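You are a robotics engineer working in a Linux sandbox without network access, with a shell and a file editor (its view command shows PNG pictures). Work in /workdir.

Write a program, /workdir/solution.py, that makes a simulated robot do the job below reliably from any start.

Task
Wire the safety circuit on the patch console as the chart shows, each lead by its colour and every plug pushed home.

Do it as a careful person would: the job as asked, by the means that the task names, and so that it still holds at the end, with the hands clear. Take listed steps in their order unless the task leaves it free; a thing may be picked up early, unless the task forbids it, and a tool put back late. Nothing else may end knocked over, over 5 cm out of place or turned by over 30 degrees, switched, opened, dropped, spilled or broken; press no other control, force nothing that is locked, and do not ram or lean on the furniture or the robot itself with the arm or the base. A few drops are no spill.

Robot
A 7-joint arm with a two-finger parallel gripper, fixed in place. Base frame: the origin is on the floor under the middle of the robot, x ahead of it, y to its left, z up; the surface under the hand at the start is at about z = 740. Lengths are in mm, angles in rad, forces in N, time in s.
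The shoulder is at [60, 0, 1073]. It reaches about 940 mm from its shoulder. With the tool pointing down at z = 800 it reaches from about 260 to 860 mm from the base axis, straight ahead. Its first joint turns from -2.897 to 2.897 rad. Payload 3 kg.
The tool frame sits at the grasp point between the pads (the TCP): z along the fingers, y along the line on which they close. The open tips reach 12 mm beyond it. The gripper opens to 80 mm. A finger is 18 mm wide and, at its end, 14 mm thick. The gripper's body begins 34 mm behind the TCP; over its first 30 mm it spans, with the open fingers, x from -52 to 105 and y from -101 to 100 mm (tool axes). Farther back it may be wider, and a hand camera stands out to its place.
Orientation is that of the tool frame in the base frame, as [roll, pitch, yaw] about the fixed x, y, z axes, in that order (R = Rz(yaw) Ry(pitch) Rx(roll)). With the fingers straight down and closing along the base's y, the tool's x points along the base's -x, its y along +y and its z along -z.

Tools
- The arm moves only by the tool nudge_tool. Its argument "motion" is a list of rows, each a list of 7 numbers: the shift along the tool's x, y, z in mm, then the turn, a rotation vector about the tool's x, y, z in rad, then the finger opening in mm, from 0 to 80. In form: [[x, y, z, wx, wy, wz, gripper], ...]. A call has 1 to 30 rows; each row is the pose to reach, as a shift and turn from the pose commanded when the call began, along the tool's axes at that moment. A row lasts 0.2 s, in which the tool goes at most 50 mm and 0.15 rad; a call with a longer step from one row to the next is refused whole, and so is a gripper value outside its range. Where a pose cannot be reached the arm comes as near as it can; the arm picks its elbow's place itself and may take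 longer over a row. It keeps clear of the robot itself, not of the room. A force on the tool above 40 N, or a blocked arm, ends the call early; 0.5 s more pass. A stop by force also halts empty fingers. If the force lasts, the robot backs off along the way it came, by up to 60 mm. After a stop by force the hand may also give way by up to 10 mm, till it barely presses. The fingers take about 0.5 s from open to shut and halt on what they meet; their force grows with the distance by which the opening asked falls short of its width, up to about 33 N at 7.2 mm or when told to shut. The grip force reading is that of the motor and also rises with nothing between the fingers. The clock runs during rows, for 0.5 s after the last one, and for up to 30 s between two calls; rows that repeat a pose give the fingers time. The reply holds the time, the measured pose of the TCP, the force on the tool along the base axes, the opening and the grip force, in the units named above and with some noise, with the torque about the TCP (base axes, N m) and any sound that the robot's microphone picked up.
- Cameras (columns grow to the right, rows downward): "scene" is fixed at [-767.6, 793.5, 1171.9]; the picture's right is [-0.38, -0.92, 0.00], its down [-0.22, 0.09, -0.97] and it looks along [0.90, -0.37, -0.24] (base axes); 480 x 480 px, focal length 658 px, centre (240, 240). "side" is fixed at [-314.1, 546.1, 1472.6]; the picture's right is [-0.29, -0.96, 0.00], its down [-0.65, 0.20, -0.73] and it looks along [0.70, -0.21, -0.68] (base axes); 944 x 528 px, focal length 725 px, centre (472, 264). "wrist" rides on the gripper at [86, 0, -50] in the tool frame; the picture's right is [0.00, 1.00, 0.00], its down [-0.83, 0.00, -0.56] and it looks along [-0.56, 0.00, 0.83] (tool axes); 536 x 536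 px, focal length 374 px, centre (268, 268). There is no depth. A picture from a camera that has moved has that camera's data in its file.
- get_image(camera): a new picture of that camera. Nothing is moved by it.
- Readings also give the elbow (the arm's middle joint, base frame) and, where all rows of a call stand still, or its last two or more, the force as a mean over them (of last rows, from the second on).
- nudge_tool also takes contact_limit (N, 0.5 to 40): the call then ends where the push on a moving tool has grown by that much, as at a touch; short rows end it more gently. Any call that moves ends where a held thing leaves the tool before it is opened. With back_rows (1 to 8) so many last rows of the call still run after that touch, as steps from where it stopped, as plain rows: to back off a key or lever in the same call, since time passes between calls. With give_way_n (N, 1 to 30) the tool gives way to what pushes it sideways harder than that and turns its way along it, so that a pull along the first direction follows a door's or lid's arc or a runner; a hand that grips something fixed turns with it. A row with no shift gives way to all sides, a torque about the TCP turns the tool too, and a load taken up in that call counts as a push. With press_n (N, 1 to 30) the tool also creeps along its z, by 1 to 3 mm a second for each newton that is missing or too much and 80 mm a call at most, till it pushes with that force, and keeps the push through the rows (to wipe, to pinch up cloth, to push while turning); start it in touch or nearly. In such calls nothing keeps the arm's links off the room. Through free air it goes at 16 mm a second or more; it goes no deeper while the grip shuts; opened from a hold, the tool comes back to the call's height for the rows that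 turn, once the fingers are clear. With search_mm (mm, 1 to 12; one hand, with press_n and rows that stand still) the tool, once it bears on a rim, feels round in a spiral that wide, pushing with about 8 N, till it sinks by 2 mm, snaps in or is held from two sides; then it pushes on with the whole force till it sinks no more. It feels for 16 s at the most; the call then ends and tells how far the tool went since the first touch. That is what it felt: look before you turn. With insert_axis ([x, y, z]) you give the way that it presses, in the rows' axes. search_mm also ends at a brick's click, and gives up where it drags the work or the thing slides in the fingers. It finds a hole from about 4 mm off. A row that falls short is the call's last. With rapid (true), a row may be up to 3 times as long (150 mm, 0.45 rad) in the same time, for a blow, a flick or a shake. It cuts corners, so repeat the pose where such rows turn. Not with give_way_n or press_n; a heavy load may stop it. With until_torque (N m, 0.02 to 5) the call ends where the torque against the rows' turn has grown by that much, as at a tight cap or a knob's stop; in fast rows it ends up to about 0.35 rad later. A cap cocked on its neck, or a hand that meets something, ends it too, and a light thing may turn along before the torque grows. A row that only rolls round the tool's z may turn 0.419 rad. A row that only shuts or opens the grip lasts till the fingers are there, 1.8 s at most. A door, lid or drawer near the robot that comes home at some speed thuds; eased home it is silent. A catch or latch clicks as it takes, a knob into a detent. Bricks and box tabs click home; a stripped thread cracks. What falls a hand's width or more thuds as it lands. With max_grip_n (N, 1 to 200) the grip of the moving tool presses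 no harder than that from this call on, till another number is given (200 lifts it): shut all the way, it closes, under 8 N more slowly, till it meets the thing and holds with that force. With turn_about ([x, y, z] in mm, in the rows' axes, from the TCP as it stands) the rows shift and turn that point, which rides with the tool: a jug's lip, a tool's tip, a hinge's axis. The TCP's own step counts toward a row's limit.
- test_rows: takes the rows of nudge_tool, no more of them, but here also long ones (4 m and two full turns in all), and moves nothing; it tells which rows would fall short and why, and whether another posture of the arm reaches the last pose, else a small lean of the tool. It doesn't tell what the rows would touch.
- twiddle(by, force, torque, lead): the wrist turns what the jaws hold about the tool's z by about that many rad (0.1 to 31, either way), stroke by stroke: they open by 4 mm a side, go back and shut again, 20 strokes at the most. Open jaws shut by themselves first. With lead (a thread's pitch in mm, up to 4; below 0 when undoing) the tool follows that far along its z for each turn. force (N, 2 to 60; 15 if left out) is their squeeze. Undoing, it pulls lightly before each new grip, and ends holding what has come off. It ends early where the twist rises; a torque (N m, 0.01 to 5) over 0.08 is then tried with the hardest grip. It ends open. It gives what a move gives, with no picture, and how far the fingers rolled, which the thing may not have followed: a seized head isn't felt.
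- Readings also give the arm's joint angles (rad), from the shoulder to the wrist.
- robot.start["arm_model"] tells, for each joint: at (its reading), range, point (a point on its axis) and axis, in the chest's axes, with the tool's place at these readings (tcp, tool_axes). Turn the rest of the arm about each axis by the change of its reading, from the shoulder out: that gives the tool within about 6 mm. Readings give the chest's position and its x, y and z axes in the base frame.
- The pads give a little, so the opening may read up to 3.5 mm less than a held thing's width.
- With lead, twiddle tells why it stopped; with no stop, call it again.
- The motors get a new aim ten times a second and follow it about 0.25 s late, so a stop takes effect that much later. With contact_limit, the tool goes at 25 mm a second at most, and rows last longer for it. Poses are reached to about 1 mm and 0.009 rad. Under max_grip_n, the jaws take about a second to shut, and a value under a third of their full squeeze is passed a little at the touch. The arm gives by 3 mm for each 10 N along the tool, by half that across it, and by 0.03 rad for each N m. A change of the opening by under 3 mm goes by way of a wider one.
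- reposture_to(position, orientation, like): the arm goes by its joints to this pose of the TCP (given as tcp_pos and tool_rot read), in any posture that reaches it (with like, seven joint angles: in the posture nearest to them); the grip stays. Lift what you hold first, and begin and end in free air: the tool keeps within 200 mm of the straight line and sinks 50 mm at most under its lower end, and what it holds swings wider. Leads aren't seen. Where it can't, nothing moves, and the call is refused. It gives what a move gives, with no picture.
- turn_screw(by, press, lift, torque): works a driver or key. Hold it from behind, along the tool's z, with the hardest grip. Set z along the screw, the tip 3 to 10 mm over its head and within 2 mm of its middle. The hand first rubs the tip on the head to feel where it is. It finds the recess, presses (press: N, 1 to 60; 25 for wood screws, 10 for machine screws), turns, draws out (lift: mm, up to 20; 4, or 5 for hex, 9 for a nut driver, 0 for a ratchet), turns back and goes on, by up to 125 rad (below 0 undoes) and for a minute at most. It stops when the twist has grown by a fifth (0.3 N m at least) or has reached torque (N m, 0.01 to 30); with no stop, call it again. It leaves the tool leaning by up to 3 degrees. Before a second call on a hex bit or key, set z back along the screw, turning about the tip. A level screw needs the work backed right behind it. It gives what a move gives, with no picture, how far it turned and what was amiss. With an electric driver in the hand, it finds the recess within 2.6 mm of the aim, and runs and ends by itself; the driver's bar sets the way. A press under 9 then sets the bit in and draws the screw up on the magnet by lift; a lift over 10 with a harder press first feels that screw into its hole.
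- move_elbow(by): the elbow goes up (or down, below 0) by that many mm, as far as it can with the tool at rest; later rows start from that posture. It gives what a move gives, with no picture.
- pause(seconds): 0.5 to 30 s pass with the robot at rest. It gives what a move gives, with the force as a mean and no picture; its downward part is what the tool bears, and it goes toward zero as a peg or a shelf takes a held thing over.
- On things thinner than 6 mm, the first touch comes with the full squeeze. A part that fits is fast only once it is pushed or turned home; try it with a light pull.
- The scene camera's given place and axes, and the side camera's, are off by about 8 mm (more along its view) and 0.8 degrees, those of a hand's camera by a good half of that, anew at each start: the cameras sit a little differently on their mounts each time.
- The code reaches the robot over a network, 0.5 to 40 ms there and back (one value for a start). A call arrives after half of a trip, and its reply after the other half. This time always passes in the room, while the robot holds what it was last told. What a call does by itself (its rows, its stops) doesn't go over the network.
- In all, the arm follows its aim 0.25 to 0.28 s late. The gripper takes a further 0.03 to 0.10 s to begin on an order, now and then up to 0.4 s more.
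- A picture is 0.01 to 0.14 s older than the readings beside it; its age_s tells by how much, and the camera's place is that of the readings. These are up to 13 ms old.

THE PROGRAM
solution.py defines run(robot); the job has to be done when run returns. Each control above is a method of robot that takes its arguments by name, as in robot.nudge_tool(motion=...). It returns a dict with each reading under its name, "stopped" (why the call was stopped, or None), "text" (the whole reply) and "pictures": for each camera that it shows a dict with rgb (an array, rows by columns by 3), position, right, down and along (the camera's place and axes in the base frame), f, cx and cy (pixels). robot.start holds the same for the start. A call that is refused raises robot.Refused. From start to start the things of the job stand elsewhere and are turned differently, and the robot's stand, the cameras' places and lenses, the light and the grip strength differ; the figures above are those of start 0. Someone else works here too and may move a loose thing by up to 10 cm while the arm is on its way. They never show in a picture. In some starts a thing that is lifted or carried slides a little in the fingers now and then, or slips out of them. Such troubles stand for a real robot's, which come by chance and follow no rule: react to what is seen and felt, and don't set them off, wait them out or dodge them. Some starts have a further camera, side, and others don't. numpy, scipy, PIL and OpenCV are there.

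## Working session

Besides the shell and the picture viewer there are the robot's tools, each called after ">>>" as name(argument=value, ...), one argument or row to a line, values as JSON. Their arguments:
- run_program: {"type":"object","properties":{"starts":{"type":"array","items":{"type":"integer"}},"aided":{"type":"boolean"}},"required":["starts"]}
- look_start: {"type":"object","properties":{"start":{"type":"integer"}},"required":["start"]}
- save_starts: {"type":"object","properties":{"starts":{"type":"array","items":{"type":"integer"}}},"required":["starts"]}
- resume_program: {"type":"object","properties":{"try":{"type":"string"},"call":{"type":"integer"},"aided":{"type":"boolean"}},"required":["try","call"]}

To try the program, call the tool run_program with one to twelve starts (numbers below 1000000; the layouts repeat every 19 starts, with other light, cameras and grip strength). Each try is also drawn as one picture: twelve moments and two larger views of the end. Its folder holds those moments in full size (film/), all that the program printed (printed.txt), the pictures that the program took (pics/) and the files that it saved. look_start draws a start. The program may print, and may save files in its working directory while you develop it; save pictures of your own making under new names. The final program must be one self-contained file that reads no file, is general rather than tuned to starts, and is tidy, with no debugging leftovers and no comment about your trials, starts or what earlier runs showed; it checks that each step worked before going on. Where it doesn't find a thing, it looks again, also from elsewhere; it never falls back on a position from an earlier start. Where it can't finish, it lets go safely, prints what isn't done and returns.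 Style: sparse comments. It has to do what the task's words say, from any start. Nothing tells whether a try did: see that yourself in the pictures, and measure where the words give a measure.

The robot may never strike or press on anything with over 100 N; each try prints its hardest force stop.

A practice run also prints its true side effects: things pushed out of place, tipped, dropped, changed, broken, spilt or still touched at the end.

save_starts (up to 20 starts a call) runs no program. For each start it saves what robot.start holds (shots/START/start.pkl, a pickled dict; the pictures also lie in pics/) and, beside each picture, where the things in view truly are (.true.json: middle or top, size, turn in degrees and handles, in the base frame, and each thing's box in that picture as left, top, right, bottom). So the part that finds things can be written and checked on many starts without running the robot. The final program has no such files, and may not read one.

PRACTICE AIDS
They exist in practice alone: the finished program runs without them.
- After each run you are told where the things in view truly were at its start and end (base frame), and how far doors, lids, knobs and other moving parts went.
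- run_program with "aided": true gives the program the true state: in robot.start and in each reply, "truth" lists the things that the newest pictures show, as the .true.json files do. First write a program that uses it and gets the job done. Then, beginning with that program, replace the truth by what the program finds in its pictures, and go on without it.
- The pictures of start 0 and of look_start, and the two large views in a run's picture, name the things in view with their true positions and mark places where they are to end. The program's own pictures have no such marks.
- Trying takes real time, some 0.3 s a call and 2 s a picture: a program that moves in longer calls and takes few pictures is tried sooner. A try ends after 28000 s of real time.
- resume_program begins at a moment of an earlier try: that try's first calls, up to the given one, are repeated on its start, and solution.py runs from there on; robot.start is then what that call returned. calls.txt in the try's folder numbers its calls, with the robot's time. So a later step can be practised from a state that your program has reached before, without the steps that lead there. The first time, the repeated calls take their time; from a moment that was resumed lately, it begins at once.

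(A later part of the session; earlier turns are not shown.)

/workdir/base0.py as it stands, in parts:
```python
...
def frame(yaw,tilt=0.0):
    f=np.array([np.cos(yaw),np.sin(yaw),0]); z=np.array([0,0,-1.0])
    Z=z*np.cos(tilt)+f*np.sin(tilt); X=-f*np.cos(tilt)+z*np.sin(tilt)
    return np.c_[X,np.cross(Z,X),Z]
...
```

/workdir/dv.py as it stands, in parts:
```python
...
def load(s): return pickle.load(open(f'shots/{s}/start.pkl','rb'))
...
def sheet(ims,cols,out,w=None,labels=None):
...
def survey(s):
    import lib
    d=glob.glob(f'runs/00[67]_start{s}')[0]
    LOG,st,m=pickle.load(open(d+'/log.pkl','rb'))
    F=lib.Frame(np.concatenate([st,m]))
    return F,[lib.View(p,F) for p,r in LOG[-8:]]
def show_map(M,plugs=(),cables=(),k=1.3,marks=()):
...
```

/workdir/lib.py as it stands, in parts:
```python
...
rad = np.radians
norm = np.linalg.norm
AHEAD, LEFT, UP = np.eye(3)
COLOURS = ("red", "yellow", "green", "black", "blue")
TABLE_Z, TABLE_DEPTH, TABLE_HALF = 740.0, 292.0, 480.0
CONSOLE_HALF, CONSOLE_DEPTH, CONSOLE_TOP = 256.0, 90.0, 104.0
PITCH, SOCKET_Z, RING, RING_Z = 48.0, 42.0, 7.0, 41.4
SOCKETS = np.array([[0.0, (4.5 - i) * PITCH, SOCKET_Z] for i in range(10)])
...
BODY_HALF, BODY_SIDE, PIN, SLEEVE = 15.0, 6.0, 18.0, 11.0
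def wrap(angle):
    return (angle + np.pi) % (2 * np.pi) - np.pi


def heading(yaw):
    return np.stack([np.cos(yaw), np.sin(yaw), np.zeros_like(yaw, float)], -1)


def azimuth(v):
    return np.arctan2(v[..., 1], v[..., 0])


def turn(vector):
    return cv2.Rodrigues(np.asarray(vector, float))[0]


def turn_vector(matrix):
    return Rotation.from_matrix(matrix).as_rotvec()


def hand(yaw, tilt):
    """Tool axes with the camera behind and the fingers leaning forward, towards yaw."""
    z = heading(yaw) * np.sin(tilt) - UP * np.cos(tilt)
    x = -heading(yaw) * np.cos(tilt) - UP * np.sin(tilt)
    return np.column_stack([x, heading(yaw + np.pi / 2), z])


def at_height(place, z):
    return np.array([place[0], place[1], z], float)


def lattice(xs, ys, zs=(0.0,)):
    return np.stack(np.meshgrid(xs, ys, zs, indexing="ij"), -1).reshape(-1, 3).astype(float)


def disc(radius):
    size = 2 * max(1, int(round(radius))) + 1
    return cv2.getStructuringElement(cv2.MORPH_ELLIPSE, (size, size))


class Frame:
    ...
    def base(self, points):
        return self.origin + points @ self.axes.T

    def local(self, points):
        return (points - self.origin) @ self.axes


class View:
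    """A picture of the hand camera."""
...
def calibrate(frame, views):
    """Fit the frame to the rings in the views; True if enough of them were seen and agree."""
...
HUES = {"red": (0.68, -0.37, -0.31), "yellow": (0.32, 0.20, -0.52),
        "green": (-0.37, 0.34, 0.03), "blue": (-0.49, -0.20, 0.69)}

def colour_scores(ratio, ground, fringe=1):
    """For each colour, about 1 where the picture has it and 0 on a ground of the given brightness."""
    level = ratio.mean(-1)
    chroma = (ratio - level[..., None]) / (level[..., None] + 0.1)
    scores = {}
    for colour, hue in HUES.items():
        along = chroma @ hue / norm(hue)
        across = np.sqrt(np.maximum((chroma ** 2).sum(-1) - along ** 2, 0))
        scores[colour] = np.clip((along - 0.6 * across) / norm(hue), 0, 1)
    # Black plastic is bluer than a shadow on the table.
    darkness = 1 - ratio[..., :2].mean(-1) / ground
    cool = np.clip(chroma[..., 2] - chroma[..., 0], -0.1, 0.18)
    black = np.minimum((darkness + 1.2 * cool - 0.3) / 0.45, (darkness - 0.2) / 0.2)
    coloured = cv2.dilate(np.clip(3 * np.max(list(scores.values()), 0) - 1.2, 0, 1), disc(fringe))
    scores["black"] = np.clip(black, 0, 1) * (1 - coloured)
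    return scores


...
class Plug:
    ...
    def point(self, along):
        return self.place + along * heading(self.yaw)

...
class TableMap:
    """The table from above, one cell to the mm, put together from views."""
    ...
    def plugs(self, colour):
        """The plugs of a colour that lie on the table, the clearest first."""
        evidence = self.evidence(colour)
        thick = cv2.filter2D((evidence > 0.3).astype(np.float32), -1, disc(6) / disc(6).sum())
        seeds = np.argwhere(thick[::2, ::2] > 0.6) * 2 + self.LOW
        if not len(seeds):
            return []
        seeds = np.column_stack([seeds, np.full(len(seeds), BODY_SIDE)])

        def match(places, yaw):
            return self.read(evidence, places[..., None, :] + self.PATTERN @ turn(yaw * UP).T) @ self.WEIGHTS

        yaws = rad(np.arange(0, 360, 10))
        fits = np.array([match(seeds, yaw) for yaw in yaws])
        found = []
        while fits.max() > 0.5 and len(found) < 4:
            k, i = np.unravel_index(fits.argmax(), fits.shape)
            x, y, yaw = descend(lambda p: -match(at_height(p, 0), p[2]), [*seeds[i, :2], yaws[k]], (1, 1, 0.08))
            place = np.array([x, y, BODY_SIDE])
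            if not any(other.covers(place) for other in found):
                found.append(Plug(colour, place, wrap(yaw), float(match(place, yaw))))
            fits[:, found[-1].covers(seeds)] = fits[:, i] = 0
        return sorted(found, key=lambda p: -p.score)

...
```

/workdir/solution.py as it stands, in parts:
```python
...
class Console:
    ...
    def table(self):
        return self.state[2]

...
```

View /workdir/view/a.png

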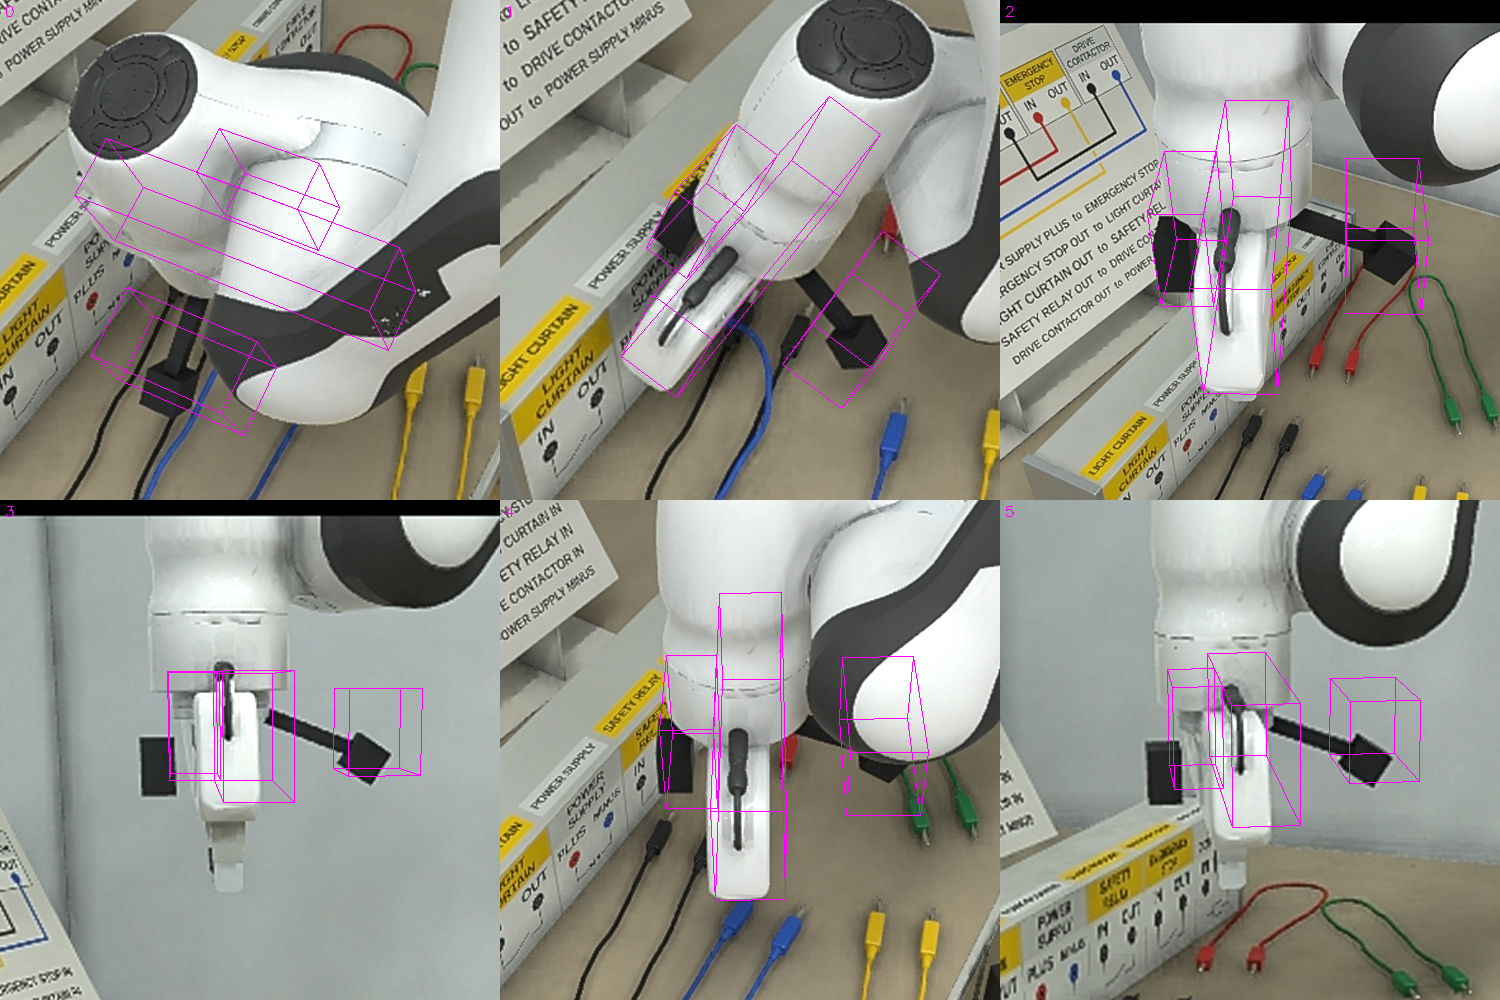

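```bash
cd /workdir && python - <<'E'
s=open('src/20_console.py').read()
s=s.replace('''    scores["black"] = np.clip(black, 0, 1) * (1 - coloured)''','''    scores["black"] = cv2.morphologyEx(np.clip(black, 0, 1), cv2.MORPH_CLOSE, disc(fringe)) * (1 - coloured)''')
s=s.replace("fringe=1)","fringe=2)").replace("cv2.dilate(np.clip(3 * np.max(list(scores.values()), 0) - 1.2, 0, 1), disc(fringe))","cv2.dilate(np.clip(3 * np.max(list(scores.values()), 0) - 1.2, 0, 1), disc(fringe / 2))")
open('src/20_console.py','w').write(s)
s=open('src/30_table.py').read()
s=s.replace("thick[::2, ::2] > 0.6","thick[::2, ::2] > 0.55").replace("55), 4)","55), 8)")
open('src/30_table.py','w').write(s)
E
cat > src/40_arm.py <<'E'
class Kinematics:
    def __init__(self, start):
        model = start["arm_model"]
        chest = np.array(start["chest position"], float)
        self.zero = np.array(model["at"], float)
        self.low, self.high = np.array(model["range"], float).T
        self.points = np.array(model["point"], float) + chest
        self.axes = np.array(model["axis"], float)
        self.axes /= norm(self.axes, axis=1, keepdims=True)
        self.tcp = np.array(model["tcp"], float) + chest
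        self.tool = Rotation.from_matrix(np.array(model["tool_axes"], float).T).as_matrix()

    def forward(self, q):
        """Tool place, tool axes, and the point and direction of each joint's axis."""
        R, shift = np.eye(3), np.zeros(3)
        points, axes = np.empty((7, 3)), np.empty((7, 3))
        for i in range(7):
            points[i], axes[i] = R @ self.points[i] + shift, R @ self.axes[i]
            R = R @ turn(self.axes[i] * (q[i] - self.zero[i]))
            shift = points[i] - R @ self.points[i]
        return R @ self.tcp + shift, R @ self.tool, points, axes

    def solve(self, place, R, q, margin):
        """Joint angles near q that reach the pose, or None."""
        low, high = self.low + margin, self.high - margin
        q = np.clip(q, low, high)
        for _ in range(25):
            p, now, points, axes = self.forward(q)
            miss = np.concatenate([(place - p) / 300, cv2.Rodrigues(R @ now.T)[0].ravel()])
            if norm(miss) < 2e-3:
                return q
            J = np.vstack([np.cross(axes, p - points).T / 300, axes.T])
            for _ in range(3):
                step = J.T @ np.linalg.solve(J @ J.T + 1e-3 * np.eye(6), miss)
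                stuck = ((q <= low) & (step < 0)) | ((q >= high) & (step > 0))
                if not stuck.any():
                    break
                J[:, stuck] = 0
            q = np.clip(q + step * min(1, 0.4 / max(abs(step).max(), 1e-9)), low, high)
        return None


class Arm:
    """Moves the hand by place, yaw and tilt. Its yaw is unwrapped, as far as the wrist has turned."""

    def __init__(self, robot, frame):
        self.robot, self.frame = robot, frame
        self.kinematics = Kinematics(robot.start)
        self.opening = 80.0
        self.base_yaw = 0.0
        self.heard = ""
        self.read(robot.start)
        self.aim, self.aim_axes = self.base_place, self.base_axes

    def read(self, reply):
        self.base_place = np.array(reply["tcp_pos"], float)
        self.base_axes = Rotation.from_euler("xyz", reply["tool_rot"]).as_matrix()
        self.base_yaw += wrap(azimuth(self.base_axes[:, 1]) - np.pi / 2 - self.base_yaw)
        self.joints = np.array(reply["joint angles"], float)
        self.width = reply["gripper_width"]
        self.force = np.array(reply.get("mean force", reply["wrist_force"]), float) @ self.frame.axes
        self.stopped = reply.get("stopped")
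        self.heard += "".join(line for line in reply.get("text", "").splitlines() if line.startswith("heard"))
        self.reply = reply #DBG

    @property
    def place(self):
        return self.frame.local(self.base_place)

    @property
    def axes(self):
        return self.frame.axes.T @ self.base_axes

    @property
    def yaw(self):
        return self.base_yaw - self.frame.yaw

    @property
    def tilt(self):
        return np.arctan2(self.base_axes[:, 2] @ heading(self.base_yaw), -self.base_axes[2, 2])

    def unwrap(self, place, yaw):
        """The yaw plus the whole turns that bring it into the wrist's range."""
        middle = azimuth(self.frame.base(place)) - self.frame.yaw + rad(45)
        return middle + wrap(yaw - middle)

    def posture(self, place, yaw, tilt, margin=0.1):
        """Joint angles with the elbow up that reach the pose, or None."""
        target = self.frame.base(place)
        roll = azimuth(target) - self.frame.yaw - self.unwrap(place, yaw)
        seed = np.array([azimuth(target), 0.4, 0, 2.1, 0, 0.8, roll])
        q = self.kinematics.solve(target, self.frame.axes @ hand(yaw, tilt), seed, margin)
        return q if q is not None and abs(q[2]) < 1.0 else None

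    def go(self, place=None, yaw=None, tilt=None, opening=None, step=44.0, rest=0, **options):
        """Move straight to the pose; True if the hand got there."""
        p0, yaw0, tilt0 = self.place, self.yaw, self.tilt
        place = p0 if place is None else np.array(place, float)
        yaw = yaw0 if yaw is None else self.unwrap(place, yaw)
        tilt = tilt0 if tilt is None else tilt
        self.opening = self.opening if opening is None else float(opening)
        angle = np.hypot(yaw - yaw0, tilt - tilt0)
        count = int(max(1, np.ceil(norm(place - p0) / step), np.ceil(angle / 0.135)))
        poses = [(self.frame.base(p0 + (place - p0) * t),
                  self.frame.axes @ hand(yaw0 + (yaw - yaw0) * t, tilt0 + (tilt - tilt0) * t))
                 for t in np.arange(1, count + 1) / count]
        # The hand misses its aim a little; a short move keeps that miss, a long one doesn't.
        if norm(place - p0) < 25:
            self.aim = self.base_place
        if angle < 0.03:
            self.aim_axes = self.base_axes
        while poses:
            batch, poses = poses[:20], poses[20:]
            batch += batch[-1:] * (0 if poses else rest)
            self.read(self.robot.nudge_tool(motion=[self.row(*pose) for pose in batch], **options))
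            self.aim, self.aim_axes = batch[-1]
            miss = turn_vector(self.aim_axes.T @ self.base_axes)
            DBG(self, "go", miss) #DBG
            if self.stopped or norm(self.base_place - self.aim) > 8 or norm(miss) > 0.05:
                self.aim, self.aim_axes = self.base_place, self.base_axes
                return False
            self.aim = self.aim + 0.3 * (self.base_place - self.aim)
            self.aim_axes = self.aim_axes @ turn(0.3 * miss)
        return True

    def row(self, place, axes):
        w = turn_vector(self.aim_axes.T @ axes)
        shift = self.aim_axes.T @ (place - self.aim)
        return [*map(float, shift), *map(float, w * (norm(w) > 0.005)), self.opening]

    def grip(self, opening):
        self.go(opening=opening, rest=2)

    def untwist(self):
        """Bring the elbow back up if it has swung aside; needs free air all round."""
        like = self.posture(self.place, self.yaw, self.tilt)
        if like is None or abs(like - self.joints).max() < 0.5:
            return
        angles = Rotation.from_matrix(self.base_axes).as_euler("xyz")
        try:
            self.read(self.robot.reposture_to(position=self.base_place.tolist(), orientation=angles.tolist(),
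                                              like=like.tolist()))
        except self.robot.Refused:
            LOG("reposture refused") #DBG
            return
        self.base_yaw = self.unwrap(self.place, self.yaw) + self.frame.yaw
        DBG(self, "reposture", np.zeros(3)) #DBG
        self.aim, self.aim_axes = self.base_place, self.base_axes

    def look(self):
        picture = self.robot.get_image(camera="wrist")["pictures"]["wrist"]
        PIC(self, picture) #DBG
        return View(picture, self.frame)


E
cat > src/50_plan.py <<'E'
# A plug is held with the fingers leaning forward, so that the hand passes over the console.
TILT, GRIP_BACK, GRIP_Z = rad(25), 9.0, 16.0
CARRY_Z, PULL_Z, CLEAR_Z = 75.0, 42.0, 135.0
HAND_BODY = np.concatenate([
    lattice((-21, 0, 21), np.linspace(-102, 102, 18), (-34,)),
    lattice((-21, 21), np.linspace(-102, 102, 5), (-60, -85, -110)),
    lattice((-53, -38), (-24, -8, 8, 24), (-43, -60, -80)),
    lattice((70, 92), (-15, 0, 15), (-47,)),
    lattice((106,), (-15, 0, 15), (-62, -80)),
])


def hand_points(opening):
    half = opening / 2
    sides = np.array([[0, half, 12], [0, half + 14, 12], [0, half + 18, -8], [0, half + 34, -28]])
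    fingers = np.concatenate([sides * (1, y, 1) + x * AHEAD for y in (-1, 1) for x in (-9, 0, 9)])
    return np.concatenate([HAND_BODY, fingers])


def clearance(place, yaw, tilt, opening, plugged):
    """How far the hand stays from the console and from the plugs that are in it."""
    x, y, z = (place + hand_points(opening) @ hand(yaw, tilt).T).T
    gap = np.max([-x, x - CONSOLE_DEPTH, abs(y) - CONSOLE_HALF, z - CONSOLE_TOP], 0).min()
    for socket in SOCKETS[list(plugged)]:
        gap = min(gap, np.max([-50 - x, abs(y - socket[1]) - BODY_SIDE, z - SOCKET_Z - BODY_SIDE], 0).min())
    return gap


def tip_height(tilt):
    """The tool point's height when the fingertips touch the table."""
    return 12 * np.cos(tilt) + 9 * np.sin(abs(tilt))


@dataclass
class Grip:
    place: np.ndarray
    yaw: float
    tilt: float
    opening: float
    cost: float = 0.0

    def clearance(self, plugged):
        return clearance(self.place, self.yaw, self.tilt, self.opening, plugged)

    def reachable(self, arm):
        return all(arm.posture(at_height(self.place, z), self.yaw, self.tilt) is not None
                   for z in (self.place[2], CLEAR_Z))


def clutter(table, image, grip, inner):
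    """The area in mm2 that the image marks where the fingers come down and close."""
    across = np.arange(inner, grip.opening / 2 + 16, 2.0)
    points = lattice(np.arange(-11, 14, 2), np.concatenate([-across, across]))
    return 4 * table.read(image, grip.place + points @ turn(grip.yaw * UP).T).sum()


def without(table, points, radius):
    """What lies on the table apart from the thing that runs along the points."""
    mask = np.ones(table.taken.shape, np.uint8)
    cells = np.round(points[:, :2] - table.LOW).astype(np.int32)[:, ::-1]
    cv2.polylines(mask, [np.ascontiguousarray(cells)], False, 0, int(2 * radius))
    return table.taken * mask


def plug_grip(plug, skew=0.0, spare=5.0):
    opening = 2 * (BODY_SIDE / np.cos(skew) + 11 * np.tan(abs(skew)) + spare)
    return Grip(at_height(plug.point(-GRIP_BACK), GRIP_Z), plug.yaw + skew, TILT, opening)


def plan_grip(arm, table, plug, plugged):
    """The best way to take the plug ready for its socket, or None."""
    own = table.scores[plug.colour] - without(table, np.array([plug.point(-40), plug.point(25)]), 10)
    others = np.clip(table.taken - np.clip(own, 0, 1), 0, 1)
    others = np.minimum(others, cv2.morphologyEx(others, cv2.MORPH_OPEN, disc(1)))
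    grips = []
    for skew, spare in itertools.product(rad([0, -8, 8, -16, 16, -24, 24]), (6.0, 3.5)):
        grip = plug_grip(plug, skew, spare)
        if grip.clearance(plugged) > 5:
            grip.cost = clutter(table, others, grip, 1) + 60 * abs(skew) + 2 * (6 - spare)
            grips.append(grip)
    return next((g for g in sorted(grips, key=lambda g: g.cost) if g.reachable(arm)), None)


def cable_grips(table, cable, plugged):
    """Ways to pinch the cable, as (index, grip), those near its plug and in the clear first."""
    grips = []
    for i in range(4, len(cable) - 3, 2):
        near = cable[max(0, i - 8):i + 9]
        others = cv2.morphologyEx(without(table, near, 5), cv2.MORPH_OPEN, disc(1))
        along = azimuth(cable[i - 2] - cable[i + 2])
        for back, skew, tilt in itertools.product((0, np.pi), rad(np.arange(-60, 61, 15)), (rad(8), TILT)):
            opening = 2 * (3 / np.cos(skew) + 8 * np.tan(abs(skew)) + 6)
            grip = Grip(at_height(cable[i], tip_height(tilt)), wrap(along + back + skew), tilt, opening)
            if abs(grip.yaw) < rad(125) and grip.clearance(plugged) > 5:
                grip.cost = 4 * i + 40 * skew ** 2 + 20 * tilt + 5 * back + 1.5 * clutter(table, others, grip, 1)
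                grips.append((i, grip))
        if grips and min(g.cost for _, g in grips) < 4 * i - 60:
            break
    return sorted(grips, key=lambda option: option[1].cost)


def dragged(chain, goals):
    """The chain's shape after its first point has been drawn straight to each of the goals."""
    links = norm(np.diff(chain, axis=0), axis=1)
    points = np.repeat(chain[:, None], len(goals), 1)
    for t in np.linspace(0, 1, 21)[1:]:
        points[0] = chain[0] + t * (goals - chain[0])
        for k, length in enumerate(links):
            link = points[k + 1] - points[k]
            points[k + 1] = points[k] + link * length / (norm(link, axis=1, keepdims=True) + 1e-9)
    return points


def plan_pull(arm, table, plug, plugged):
    """Where to pinch the plug's cable and where to lay it down, so that the plug can be taken."""
    cable = table.cable(plug)
    for i, grip in cable_grips(table, cable, plugged)[:40]:
        if not grip.reachable(arm):
            continue
        chain = np.array([*cable[i:2:-4], at_height(plug.point(8), 0)])
        goals = lattice(np.arange(-250, -60, 20), np.arange(-200, 201, 20) + grip.place[1])
        goals = goals[abs(goals[:, 1]) < TABLE_HALF - 80]
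        ends = dragged(chain, goals)
        rest = without(table, np.array([plug.point(30), *cable[:i + 10]]), 10)
        options = []
        for goal, last, end in zip(goals, ends[-2], ends[-1]):
            yaw = azimuth(end - last)
            laid = plug_grip(Plug(plug.colour, end - 8 * heading(yaw), yaw), spare=12)
            cost = 3 * max(0, 30 - laid.clearance(plugged)) + 0.15 * clutter(table, rest, laid, 0)
            cost += 0.08 * norm(goal - chain[0]) + 25 * max(0, abs(yaw) - 0.5) + max(0, -220 - end[0])
            options.append((cost, goal, laid))
        for _, goal, laid in sorted(options, key=lambda option: option[0])[:60]:
            line = azimuth(laid.place - goal)
            forward = heading(grip.yaw) @ (cable[i - 2] - cable[i + 2]) > 0
            yaw = grip.yaw + np.clip(wrap(line + (0 if forward else np.pi) - grip.yaw), -1, 1)
            down = Grip(at_height(goal, grip.place[2] + 8), yaw, rad(8), 24)
            path = [Grip(grip.place + t * (down.place - grip.place) + (PULL_Z - GRIP_Z) * UP,
                         grip.yaw + t * (yaw - grip.yaw), grip.tilt + t * (down.tilt - grip.tilt), 5)
                    for t in np.linspace(0, 1, 9)]
            if min(g.clearance(plugged) for g in [*path, down]) > 4 and down.reachable(arm) and laid.reachable(arm):
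                return grip, down
    return None


E
cat > dbg.py <<'E'
import pickle, time, os
np.set_printoptions(precision=2,suppress=True,linewidth=220)
_log=None
EV=[]
def LOG(*a):
    global _log
    if _log is None: _log=open('log.txt','w')
    print(*a,file=_log,flush=True)
def DBG(a,what,miss):
    extra=[l for l in a.reply['text'].split('\n') if l.split(':')[0] not in ('clock','tcp_pos','tool_rot','wrist_force','mean force','ft_torque','gripper_width','grip_force','joint angles','elbow','chest position','chest axes',"joints allow a turn about the tool's z of",'stops so far')]
    LOG(f"  . {what} t={a.reply['clock']} {a.place.round(1)} y={np.degrees(a.yaw):.0f} t={np.degrees(a.tilt):.1f} e={(a.place-a.frame.local(a.aim)).round(1)} {np.degrees(norm(miss)):.1f} F={a.force.round(1)} w={a.width} q={a.joints} {extra if extra else ''}")
_n=[0]
def PIC(a,picture):
    p=dict(picture); p['rgb']=cv2.imencode('.png',np.ascontiguousarray(p['rgb']))[1]
    EV.append(('pic',p,a.base_place,a.base_axes,a.width)); LOG('  pic',len(EV)-1)
def NOTE(kind,*a):
    EV.append((kind,*a)); LOG('NOTE',len(EV)-1,kind,*[x for x in a if isinstance(x,str)])
def SAVE(frame):
    pickle.dump((EV,frame.state),open('ev.pkl','wb'))
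E
cat src/[0-5]*.py > lib.py; cat >> lib.py <<'E'
def DBG(*a): pass
LOG=PIC=NOTE=DBG
E
cat >> dv.py <<'E'
class Fake:
    def __init__(s,n): s.start=load(n)
E
cat > v8.py <<'E'
from dv import *
from lib import *
import time
np.set_printoptions(precision=1,suppress=True,linewidth=200)
ims=[]
for s in range(19):
    F,V=survey(s); calibrate(F,V[:7]); arm=Arm(Fake(s),F)
    M=TableMap(V[4:7]); P=[p for c in COLOURS for p in M.plugs(c)]
    out=[];marks=[]; t=time.time()
    for p in P:
        g=plan_grip(arm,M,p,[])
        if g: out.append(f'{p.colour[:3]}:{g.cost:.0f}/{np.degrees(wrap(g.yaw-p.yaw)):.0f}')
        else:
            r=plan_pull(arm,M,p,[]); out.append(f'{p.colour[:3]}:'+('PULL' if r else 'NONE'))
            if r: marks.append((r[0].place,r[1].place))
    print(s,len(P),*out,f'{time.time()-t:.1f}s')
    ims.append(show_map(M,P,marks=marks))
k=(0,1,2,7,10,12,13,16)
sheet([ims[i] for i in k],2,'view/a.png',labels=k)
print(arm.kinematics.low,arm.kinematics.high)
E
python v8.py
```

```text
0 10 red:PULL red:PULL yel:PULL yel:PULL gre:0/0 gre:0/0 bla:PULL bla:PULL blu:PULL blu:PULL 1.6s
1 10 red:PULL red:PULL yel:18/-16 yel:17/-16 gre:15/0 gre:0/0 bla:PULL bla:NONE blu:PULL blu:PULL 0.8s
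2 10 red:PULL red:0/0 yel:8/8 yel:30/-24 gre:43/0 gre:46/0 bla:PULL bla:PULL blu:39/8 blu:81/-8 0.5s
3 10 red:25/-24 red:PULL yel:PULL yel:PULL gre:44/0 gre:52/0 bla:PULL bla:PULL blu:PULL blu:PULL 1.7s
4 10 red:0/0 red:1/0 yel:2/0 yel:5/0 gre:47/0 gre:67/-8 bla:PULL bla:PULL blu:6/0 blu:49/24 0.4s
5 10 red:PULL red:0/0 yel:8/8 yel:25/-24 gre:10/0 gre:15/0 bla:PULL bla:PULL blu:12/8 blu:0/0 0.6s
6 10 red:PULL red:PULL yel:17/-16 yel:28/-24 gre:42/8 gre:17/0 bla:0/0 bla:PULL blu:43/0 blu:191/-16 0.5s
7 10 red:0/0 red:17/-16 yel:139/0 yel:121/0 gre:24/0 gre:42/0 bla:PULL bla:PULL blu:0/0 blu:0/0 0.4s
8 11 red:PULL red:PULL yel:8/8 yel:3/0 gre:0/0 gre:0/0 bla:PULL bla:PULL bla:PULL blu:PULL blu:PULL 1.1s
9 10 red:PULL red:PULL yel:PULL yel:PULL gre:57/0 gre:61/0 bla:17/16 bla:0/0 blu:27/0 blu:33/24 0.8s
10 10 red:PULL red:PULL yel:PULL yel:8/8 gre:10/0 gre:29/0 bla:PULL bla:PULL blu:22/8 blu:56/16 1.0s
11 10 red:PULL red:26/-24 yel:PULL yel:26/-24 gre:85/24 gre:NONE bla:PULL bla:PULL blu:26/24 blu:25/24 1.2s
12 10 red:0/0 red:26/-24 yel:PULL yel:PULL gre:0/0 gre:0/0 bla:PULL bla:PULL blu:PULL blu:PULL 1.3s
13 10 red:PULL red:PULL yel:0/0 yel:0/0 gre:40/0 gre:62/0 bla:PULL bla:PULL blu:107/0 blu:121/0 0.8s
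14 10 red:PULL red:27/-24 yel:PULL yel:PULL gre:83/0 gre:91/0 bla:PULL bla:PULL blu:PULL blu:PULL 1.7s
15 10 red:PULL red:PULL yel:PULL yel:PULL gre:4/0 gre:31/-8 bla:PULL bla:PULL blu:0/0 blu:0/0 1.2s
16 10 red:1/0 red:18/0 yel:0/0 yel:0/0 gre:52/0 gre:61/0 bla:PULL bla:PULL blu:101/0 blu:104/0 0.4s
17 10 red:PULL red:0/0 yel:26/-24 yel:26/24 gre:39/0 gre:59/0 bla:PULL bla:PULL blu:PULL blu:0/0 0.7s
18 10 red:PULL red:PULL yel:10/-8 yel:8/-8 gre:PULL gre:32/0 bla:PULL bla:PULL blu:PULL blu:29/-16 1.4s
[-2.9 -1.7 -2.9  0.1 -2.9 -0.6 -3.6] [2.9 1.7 2.9 3.  2.9 3.1 2.1]
```

View /workdir/view/a.png

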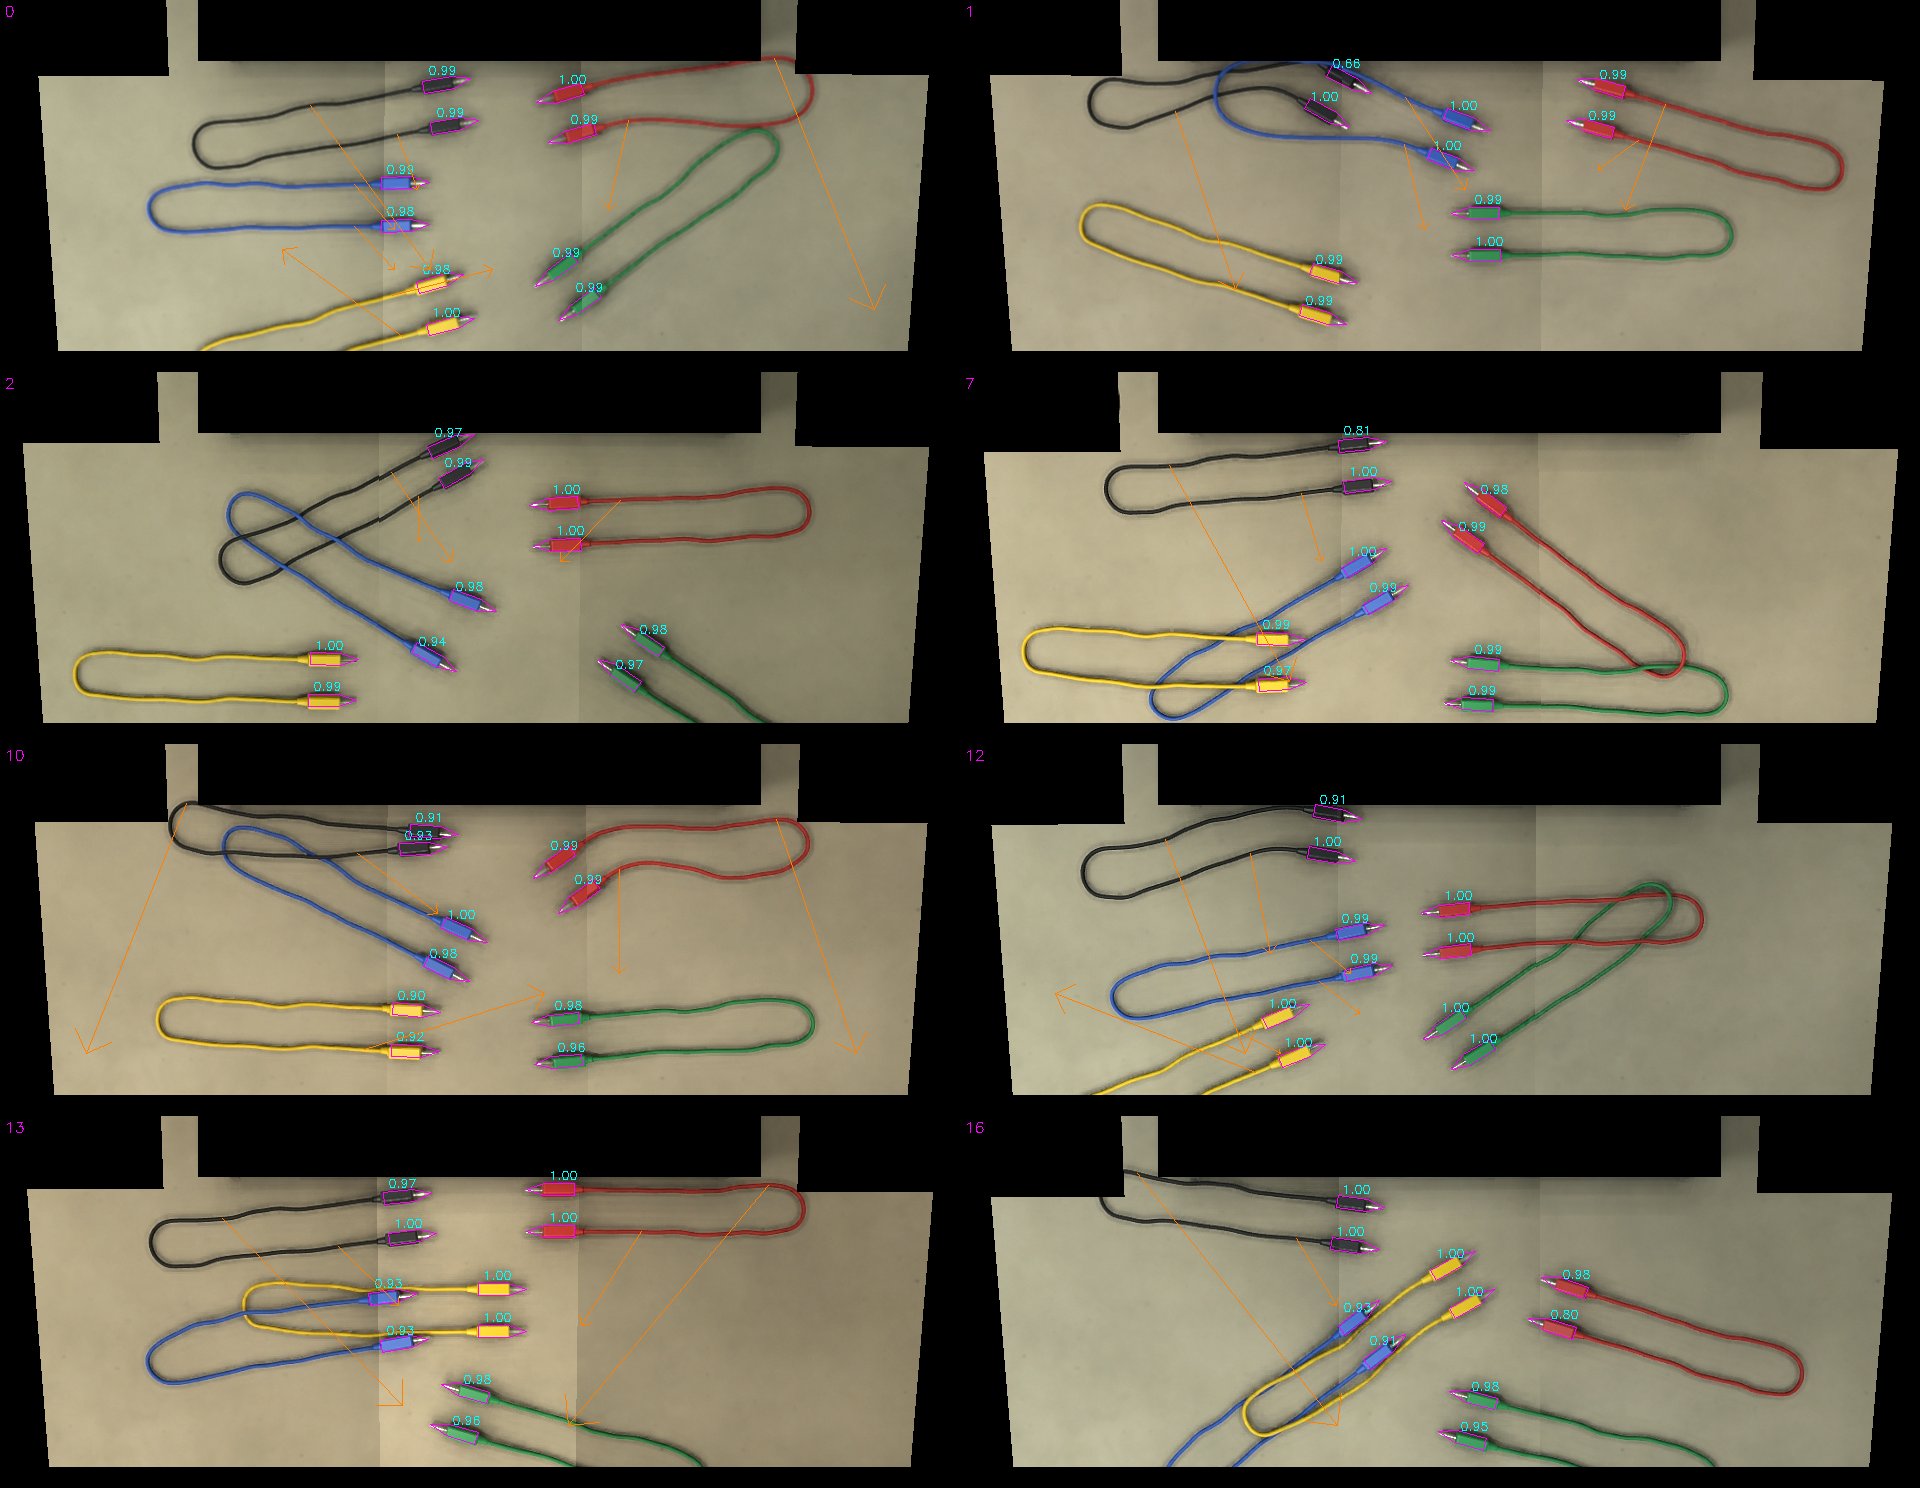

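```bash
cd /workdir && cat > v9.py <<'E'
from dv import *
from lib import *
np.set_printoptions(precision=2,suppress=True,linewidth=200)
K=Kinematics(load(0))
rng=np.random.default_rng(0)
def best(r,dy,z=756,tilt=25):
    p=np.array([r,0,z]); R=hand(rad(dy),rad(tilt)); out=[]
    for q3 in (0,-0.6,0.6,-1.2,1.2):
      for q5 in (0,-1.2,1.2):
        q=K.solve(p,R,np.array([-q3*0.8,0.4,q3,2.2,q5,0.6,-rad(dy)-q5]),0.08)
        if q is not None:
            el=K.forward(q)[2][3]; out.append((el[2],q,el))
    return max(out,key=lambda o:o[0]) if out else None
print('     ',*[f'{d:9d}' for d in range(-140,221,20)])
for r in (330,370,410,450,500,560,640,720):
    row=[]
    for d in range(-140,221,20):
        b=best(r,d); row.append('        -' if b is None else f'{b[0]-740:4.0f}/{b[1][2]:4.1f}')
    print(r,' ',*row)
for r,d in [(470,-100),(470,-80),(400,-80),(600,-110),(600,-90)]:
    b=best(r,d); print(r,d,b and b[1],b and b[2])
E
python v9.py; grep -n "q=\|joint" runs/005_start0/printed.txt | head -12 | cut -c1-250
```

```text
           -140      -120      -100       -80       -60       -40       -20         0        20        40        60        80       100       120       140       160       180       200       220
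330    539/-1.0  575/-0.9  585/ 2.3  560/ 0.1         -  538/-0.8  545/-0.9  588/-0.9  620/-0.1  620/ 0.0  620/ 0.0  620/ 0.0  619/-0.0  619/ 0.2  617/-0.0  617/ 0.1  616/-0.0  617/-0.1  618/-0.1
370    524/ 2.1  566/-0.9  579/ 2.3  575/ 2.2  564/-0.0  542/-0.8  558/-0.9  595/-0.7  612/-0.1  613/ 0.0  613/ 0.0  613/ 0.1  612/-0.1  611/ 0.2  610/ 0.0  608/ 0.1  607/-0.0  608/-0.1  610/-0.1
410    508/-1.0  555/ 2.3  572/-0.8  572/-0.9  558/-0.1  558/-0.5  561/-0.8  592/-0.5  603/-0.1  605/ 0.0  606/ 0.1  606/-0.0  604/-0.0  602/ 0.3  600/ 0.1  598/-0.0  597/-0.0  598/-0.1  600/-0.1
450    489/-1.0  544/-0.9  565/-0.8  569/-0.8  554/-0.8  560/-0.1  559/-0.7  585/-0.4  593/-0.1  595/ 0.1  597/ 0.0  597/-0.0  595/-0.0  591/ 0.3  588/ 0.1  586/ 0.0  585/-0.0  586/-0.1  588/-0.1
500    464/-1.0  527/-0.8  553/-0.7  562/-0.7  556/-0.8  549/-0.6  557/-0.2  569/-0.3  578/-0.1  582/ 0.1  585/ 0.0  584/-0.0  581/-0.0  575/ 0.2  571/ 0.1  568/ 0.1  567/-0.0  568/-0.1  571/-0.1
560    428/-1.1  504/-0.8  536/-0.6  551/-0.6  553/-0.6  537/-0.6  546/-0.3  549/ 0.0  558/ 0.0  565/ 0.1  567/ 0.0  565/ 0.1  560/ 0.1  553/-0.1  546/ 0.1  541/ 0.1  540/-0.0  541/-0.1  546/-0.1
640    365/-1.2  465/-0.8  507/-0.5  527/-0.3  536/-0.2  537/-0.0  530/-0.1  529/ 0.0  530/ 0.1  537/ 0.0  537/-0.0  532/ 0.1  523/-0.1  513/ 0.0  502/ 0.1  494/ 0.0  492/-0.0  494/-0.0  503/-0.0
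720           -  409/-0.8  463/-0.4  488/-0.1  497/-0.1  501/-0.1  498/-0.2  498/ 0.0  498/ 0.2  501/ 0.1  497/ 0.1  488/ 0.0  473/ 0.1  455/ 0.1  437/-0.0  421/ 0.0  416/-0.0  422/-0.0  435/ 0.1
470 -100 [ 1.    0.6  -0.76  2.56  0.04  0.33  2.  ] [ 230.26  161.31 1300.3 ]
470 -80 [ 0.96  0.57 -0.78  2.63 -0.34  0.13  2.  ] [ 233.78  147.95 1306.63]
400 -80 [ 1.17  0.56 -0.89  2.83 -0.25  0.01  1.99] [ 201.78  170.38 1312.9 ]
600 -110 [ 0.79  0.8  -0.67  2.07  0.16  0.65  2.  ] [ 287.92  155.67 1247.59]
600 -90 [ 0.61  0.68 -0.51  2.17 -0.26  0.46  1.99] [ 291.75  113.27 1273.29]
```

```bash
cd /workdir && python - <<'E'
s=open('src/40_arm.py').read()
a=s.index("        roll = azimuth(target)"); b=s.index("    def go(")
s=s[:a]+'''        roll = azimuth(target) - self.frame.yaw - self.unwrap(place, yaw)
        for swing in (0, 0.8, -0.8):
            seed = np.array([azimuth(target) + 1.2 * swing, 0.5, -swing, 2.3, 0, 0.6, roll])
            q = self.kinematics.solve(target, self.frame.axes @ hand(yaw, tilt), seed, margin)
            if q is not None and abs(q[2]) < 1.2:
                return q
        return None

'''+s[b:]
open('src/40_arm.py','w').write(s)
E
cat > mk.sh <<'E'
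#!/bin/bash
cd /workdir
(cat src/[0-9]*.py; echo; echo "def DBG(*a): pass"; echo "LOG=PIC=NOTE=SAVE=DBG") > lib.py
cat src/[0-9]*.py dbg.py $1 > solution.py
E
chmod +x mk.sh; ./mk.sh; python v8.py
cat > v6.py <<'E'
from dv import *
from lib import *
ims=[]
for s,(x0,y0) in [(14,(100,590)),(2,(200,520)),(16,(160,400)),(8,(40,250))]:
    F,V=survey(s); calibrate(F,V[:7]); M=TableMap(V[4:7])
    f=lambda a:a[::-1,::-1][x0:x0+130,y0:y0+200]
    g=lambda a:np.repeat(np.clip(a*255,0,255).astype(np.uint8)[...,None],3,2)
    ims+=[f(M.rgb),f(g(M.scores['black'])),f(g(np.max([M.scores[c] for c in HUES],0)))]
sheet(ims,3,'view/a.png',w=500)
E
python v6.py
```

```text
0 10 red:PULL red:PULL yel:PULL yel:0/0 gre:0/0 gre:0/0 bla:PULL bla:PULL blu:PULL blu:PULL 2.2s
1 10 red:PULL red:PULL yel:1/0 yel:17/-16 gre:15/0 gre:0/0 bla:PULL bla:NONE blu:PULL blu:PULL 0.9s
2 10 red:PULL red:0/0 yel:0/0 yel:0/0 gre:43/0 gre:46/0 bla:PULL bla:PULL blu:37/0 blu:79/16 0.6s
3 10 red:25/-24 red:PULL yel:PULL yel:PULL gre:44/0 gre:52/0 bla:PULL bla:PULL blu:45/24 blu:42/16 1.4s
4 10 red:0/0 red:1/0 yel:2/0 yel:5/0 gre:47/0 gre:61/0 bla:PULL bla:PULL blu:6/0 blu:49/24 0.5s
5 10 red:PULL red:0/0 yel:0/0 yel:0/0 gre:10/0 gre:15/0 bla:PULL bla:PULL blu:3/0 blu:0/0 0.6s
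6 10 red:PULL red:PULL yel:17/-16 yel:9/8 gre:42/8 gre:17/0 bla:0/0 bla:PULL blu:43/0 blu:191/-16 0.6s
7 10 red:0/0 red:17/-16 yel:134/-16 yel:121/0 gre:24/0 gre:42/0 bla:PULL bla:PULL blu:0/0 blu:0/0 0.4s
8 11 red:PULL red:PULL yel:0/0 yel:3/0 gre:0/0 gre:0/0 bla:PULL bla:PULL bla:PULL blu:PULL blu:PULL 1.2s
9 10 red:PULL red:PULL yel:PULL yel:31/24 gre:57/0 gre:61/0 bla:17/16 bla:0/0 blu:27/0 blu:23/16 0.8s
10 10 red:PULL red:PULL yel:0/0 yel:0/0 gre:10/0 gre:29/0 bla:PULL bla:PULL blu:22/8 blu:49/0 0.8s
11 10 red:PULL red:26/-24 yel:PULL yel:26/-24 gre:69/16 gre:NONE bla:PULL bla:PULL blu:17/16 blu:25/24 2.1s
12 10 red:0/0 red:26/-24 yel:17/16 yel:PULL gre:0/0 gre:0/0 bla:PULL bla:PULL blu:PULL blu:PULL 1.4s
13 10 red:PULL red:PULL yel:0/0 yel:0/0 gre:40/0 gre:62/0 bla:PULL bla:PULL blu:107/0 blu:121/0 0.8s
14 10 red:PULL red:27/-24 yel:PULL yel:17/16 gre:83/0 gre:91/0 bla:PULL bla:PULL blu:PULL blu:PULL 1.8s
15 10 red:PULL red:PULL yel:PULL yel:113/8 gre:4/0 gre:24/0 bla:PULL bla:PULL blu:0/0 blu:0/0 1.2s
16 10 red:1/0 red:18/0 yel:0/0 yel:0/0 gre:52/0 gre:61/0 bla:PULL bla:PULL blu:101/0 blu:104/0 0.5s
17 10 red:PULL red:0/0 yel:8/8 yel:2/0 gre:39/0 gre:59/0 bla:PULL bla:PULL blu:PULL blu:0/0 0.8s
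18 10 red:PULL red:PULL yel:10/-8 yel:8/-8 gre:43/24 gre:32/0 bla:PULL bla:PULL blu:PULL blu:29/-16 1.6s
[-2.9 -1.7 -2.9  0.1 -2.9 -0.6 -3.6] [2.9 1.7 2.9 3.  2.9 3.1 2.1]
```

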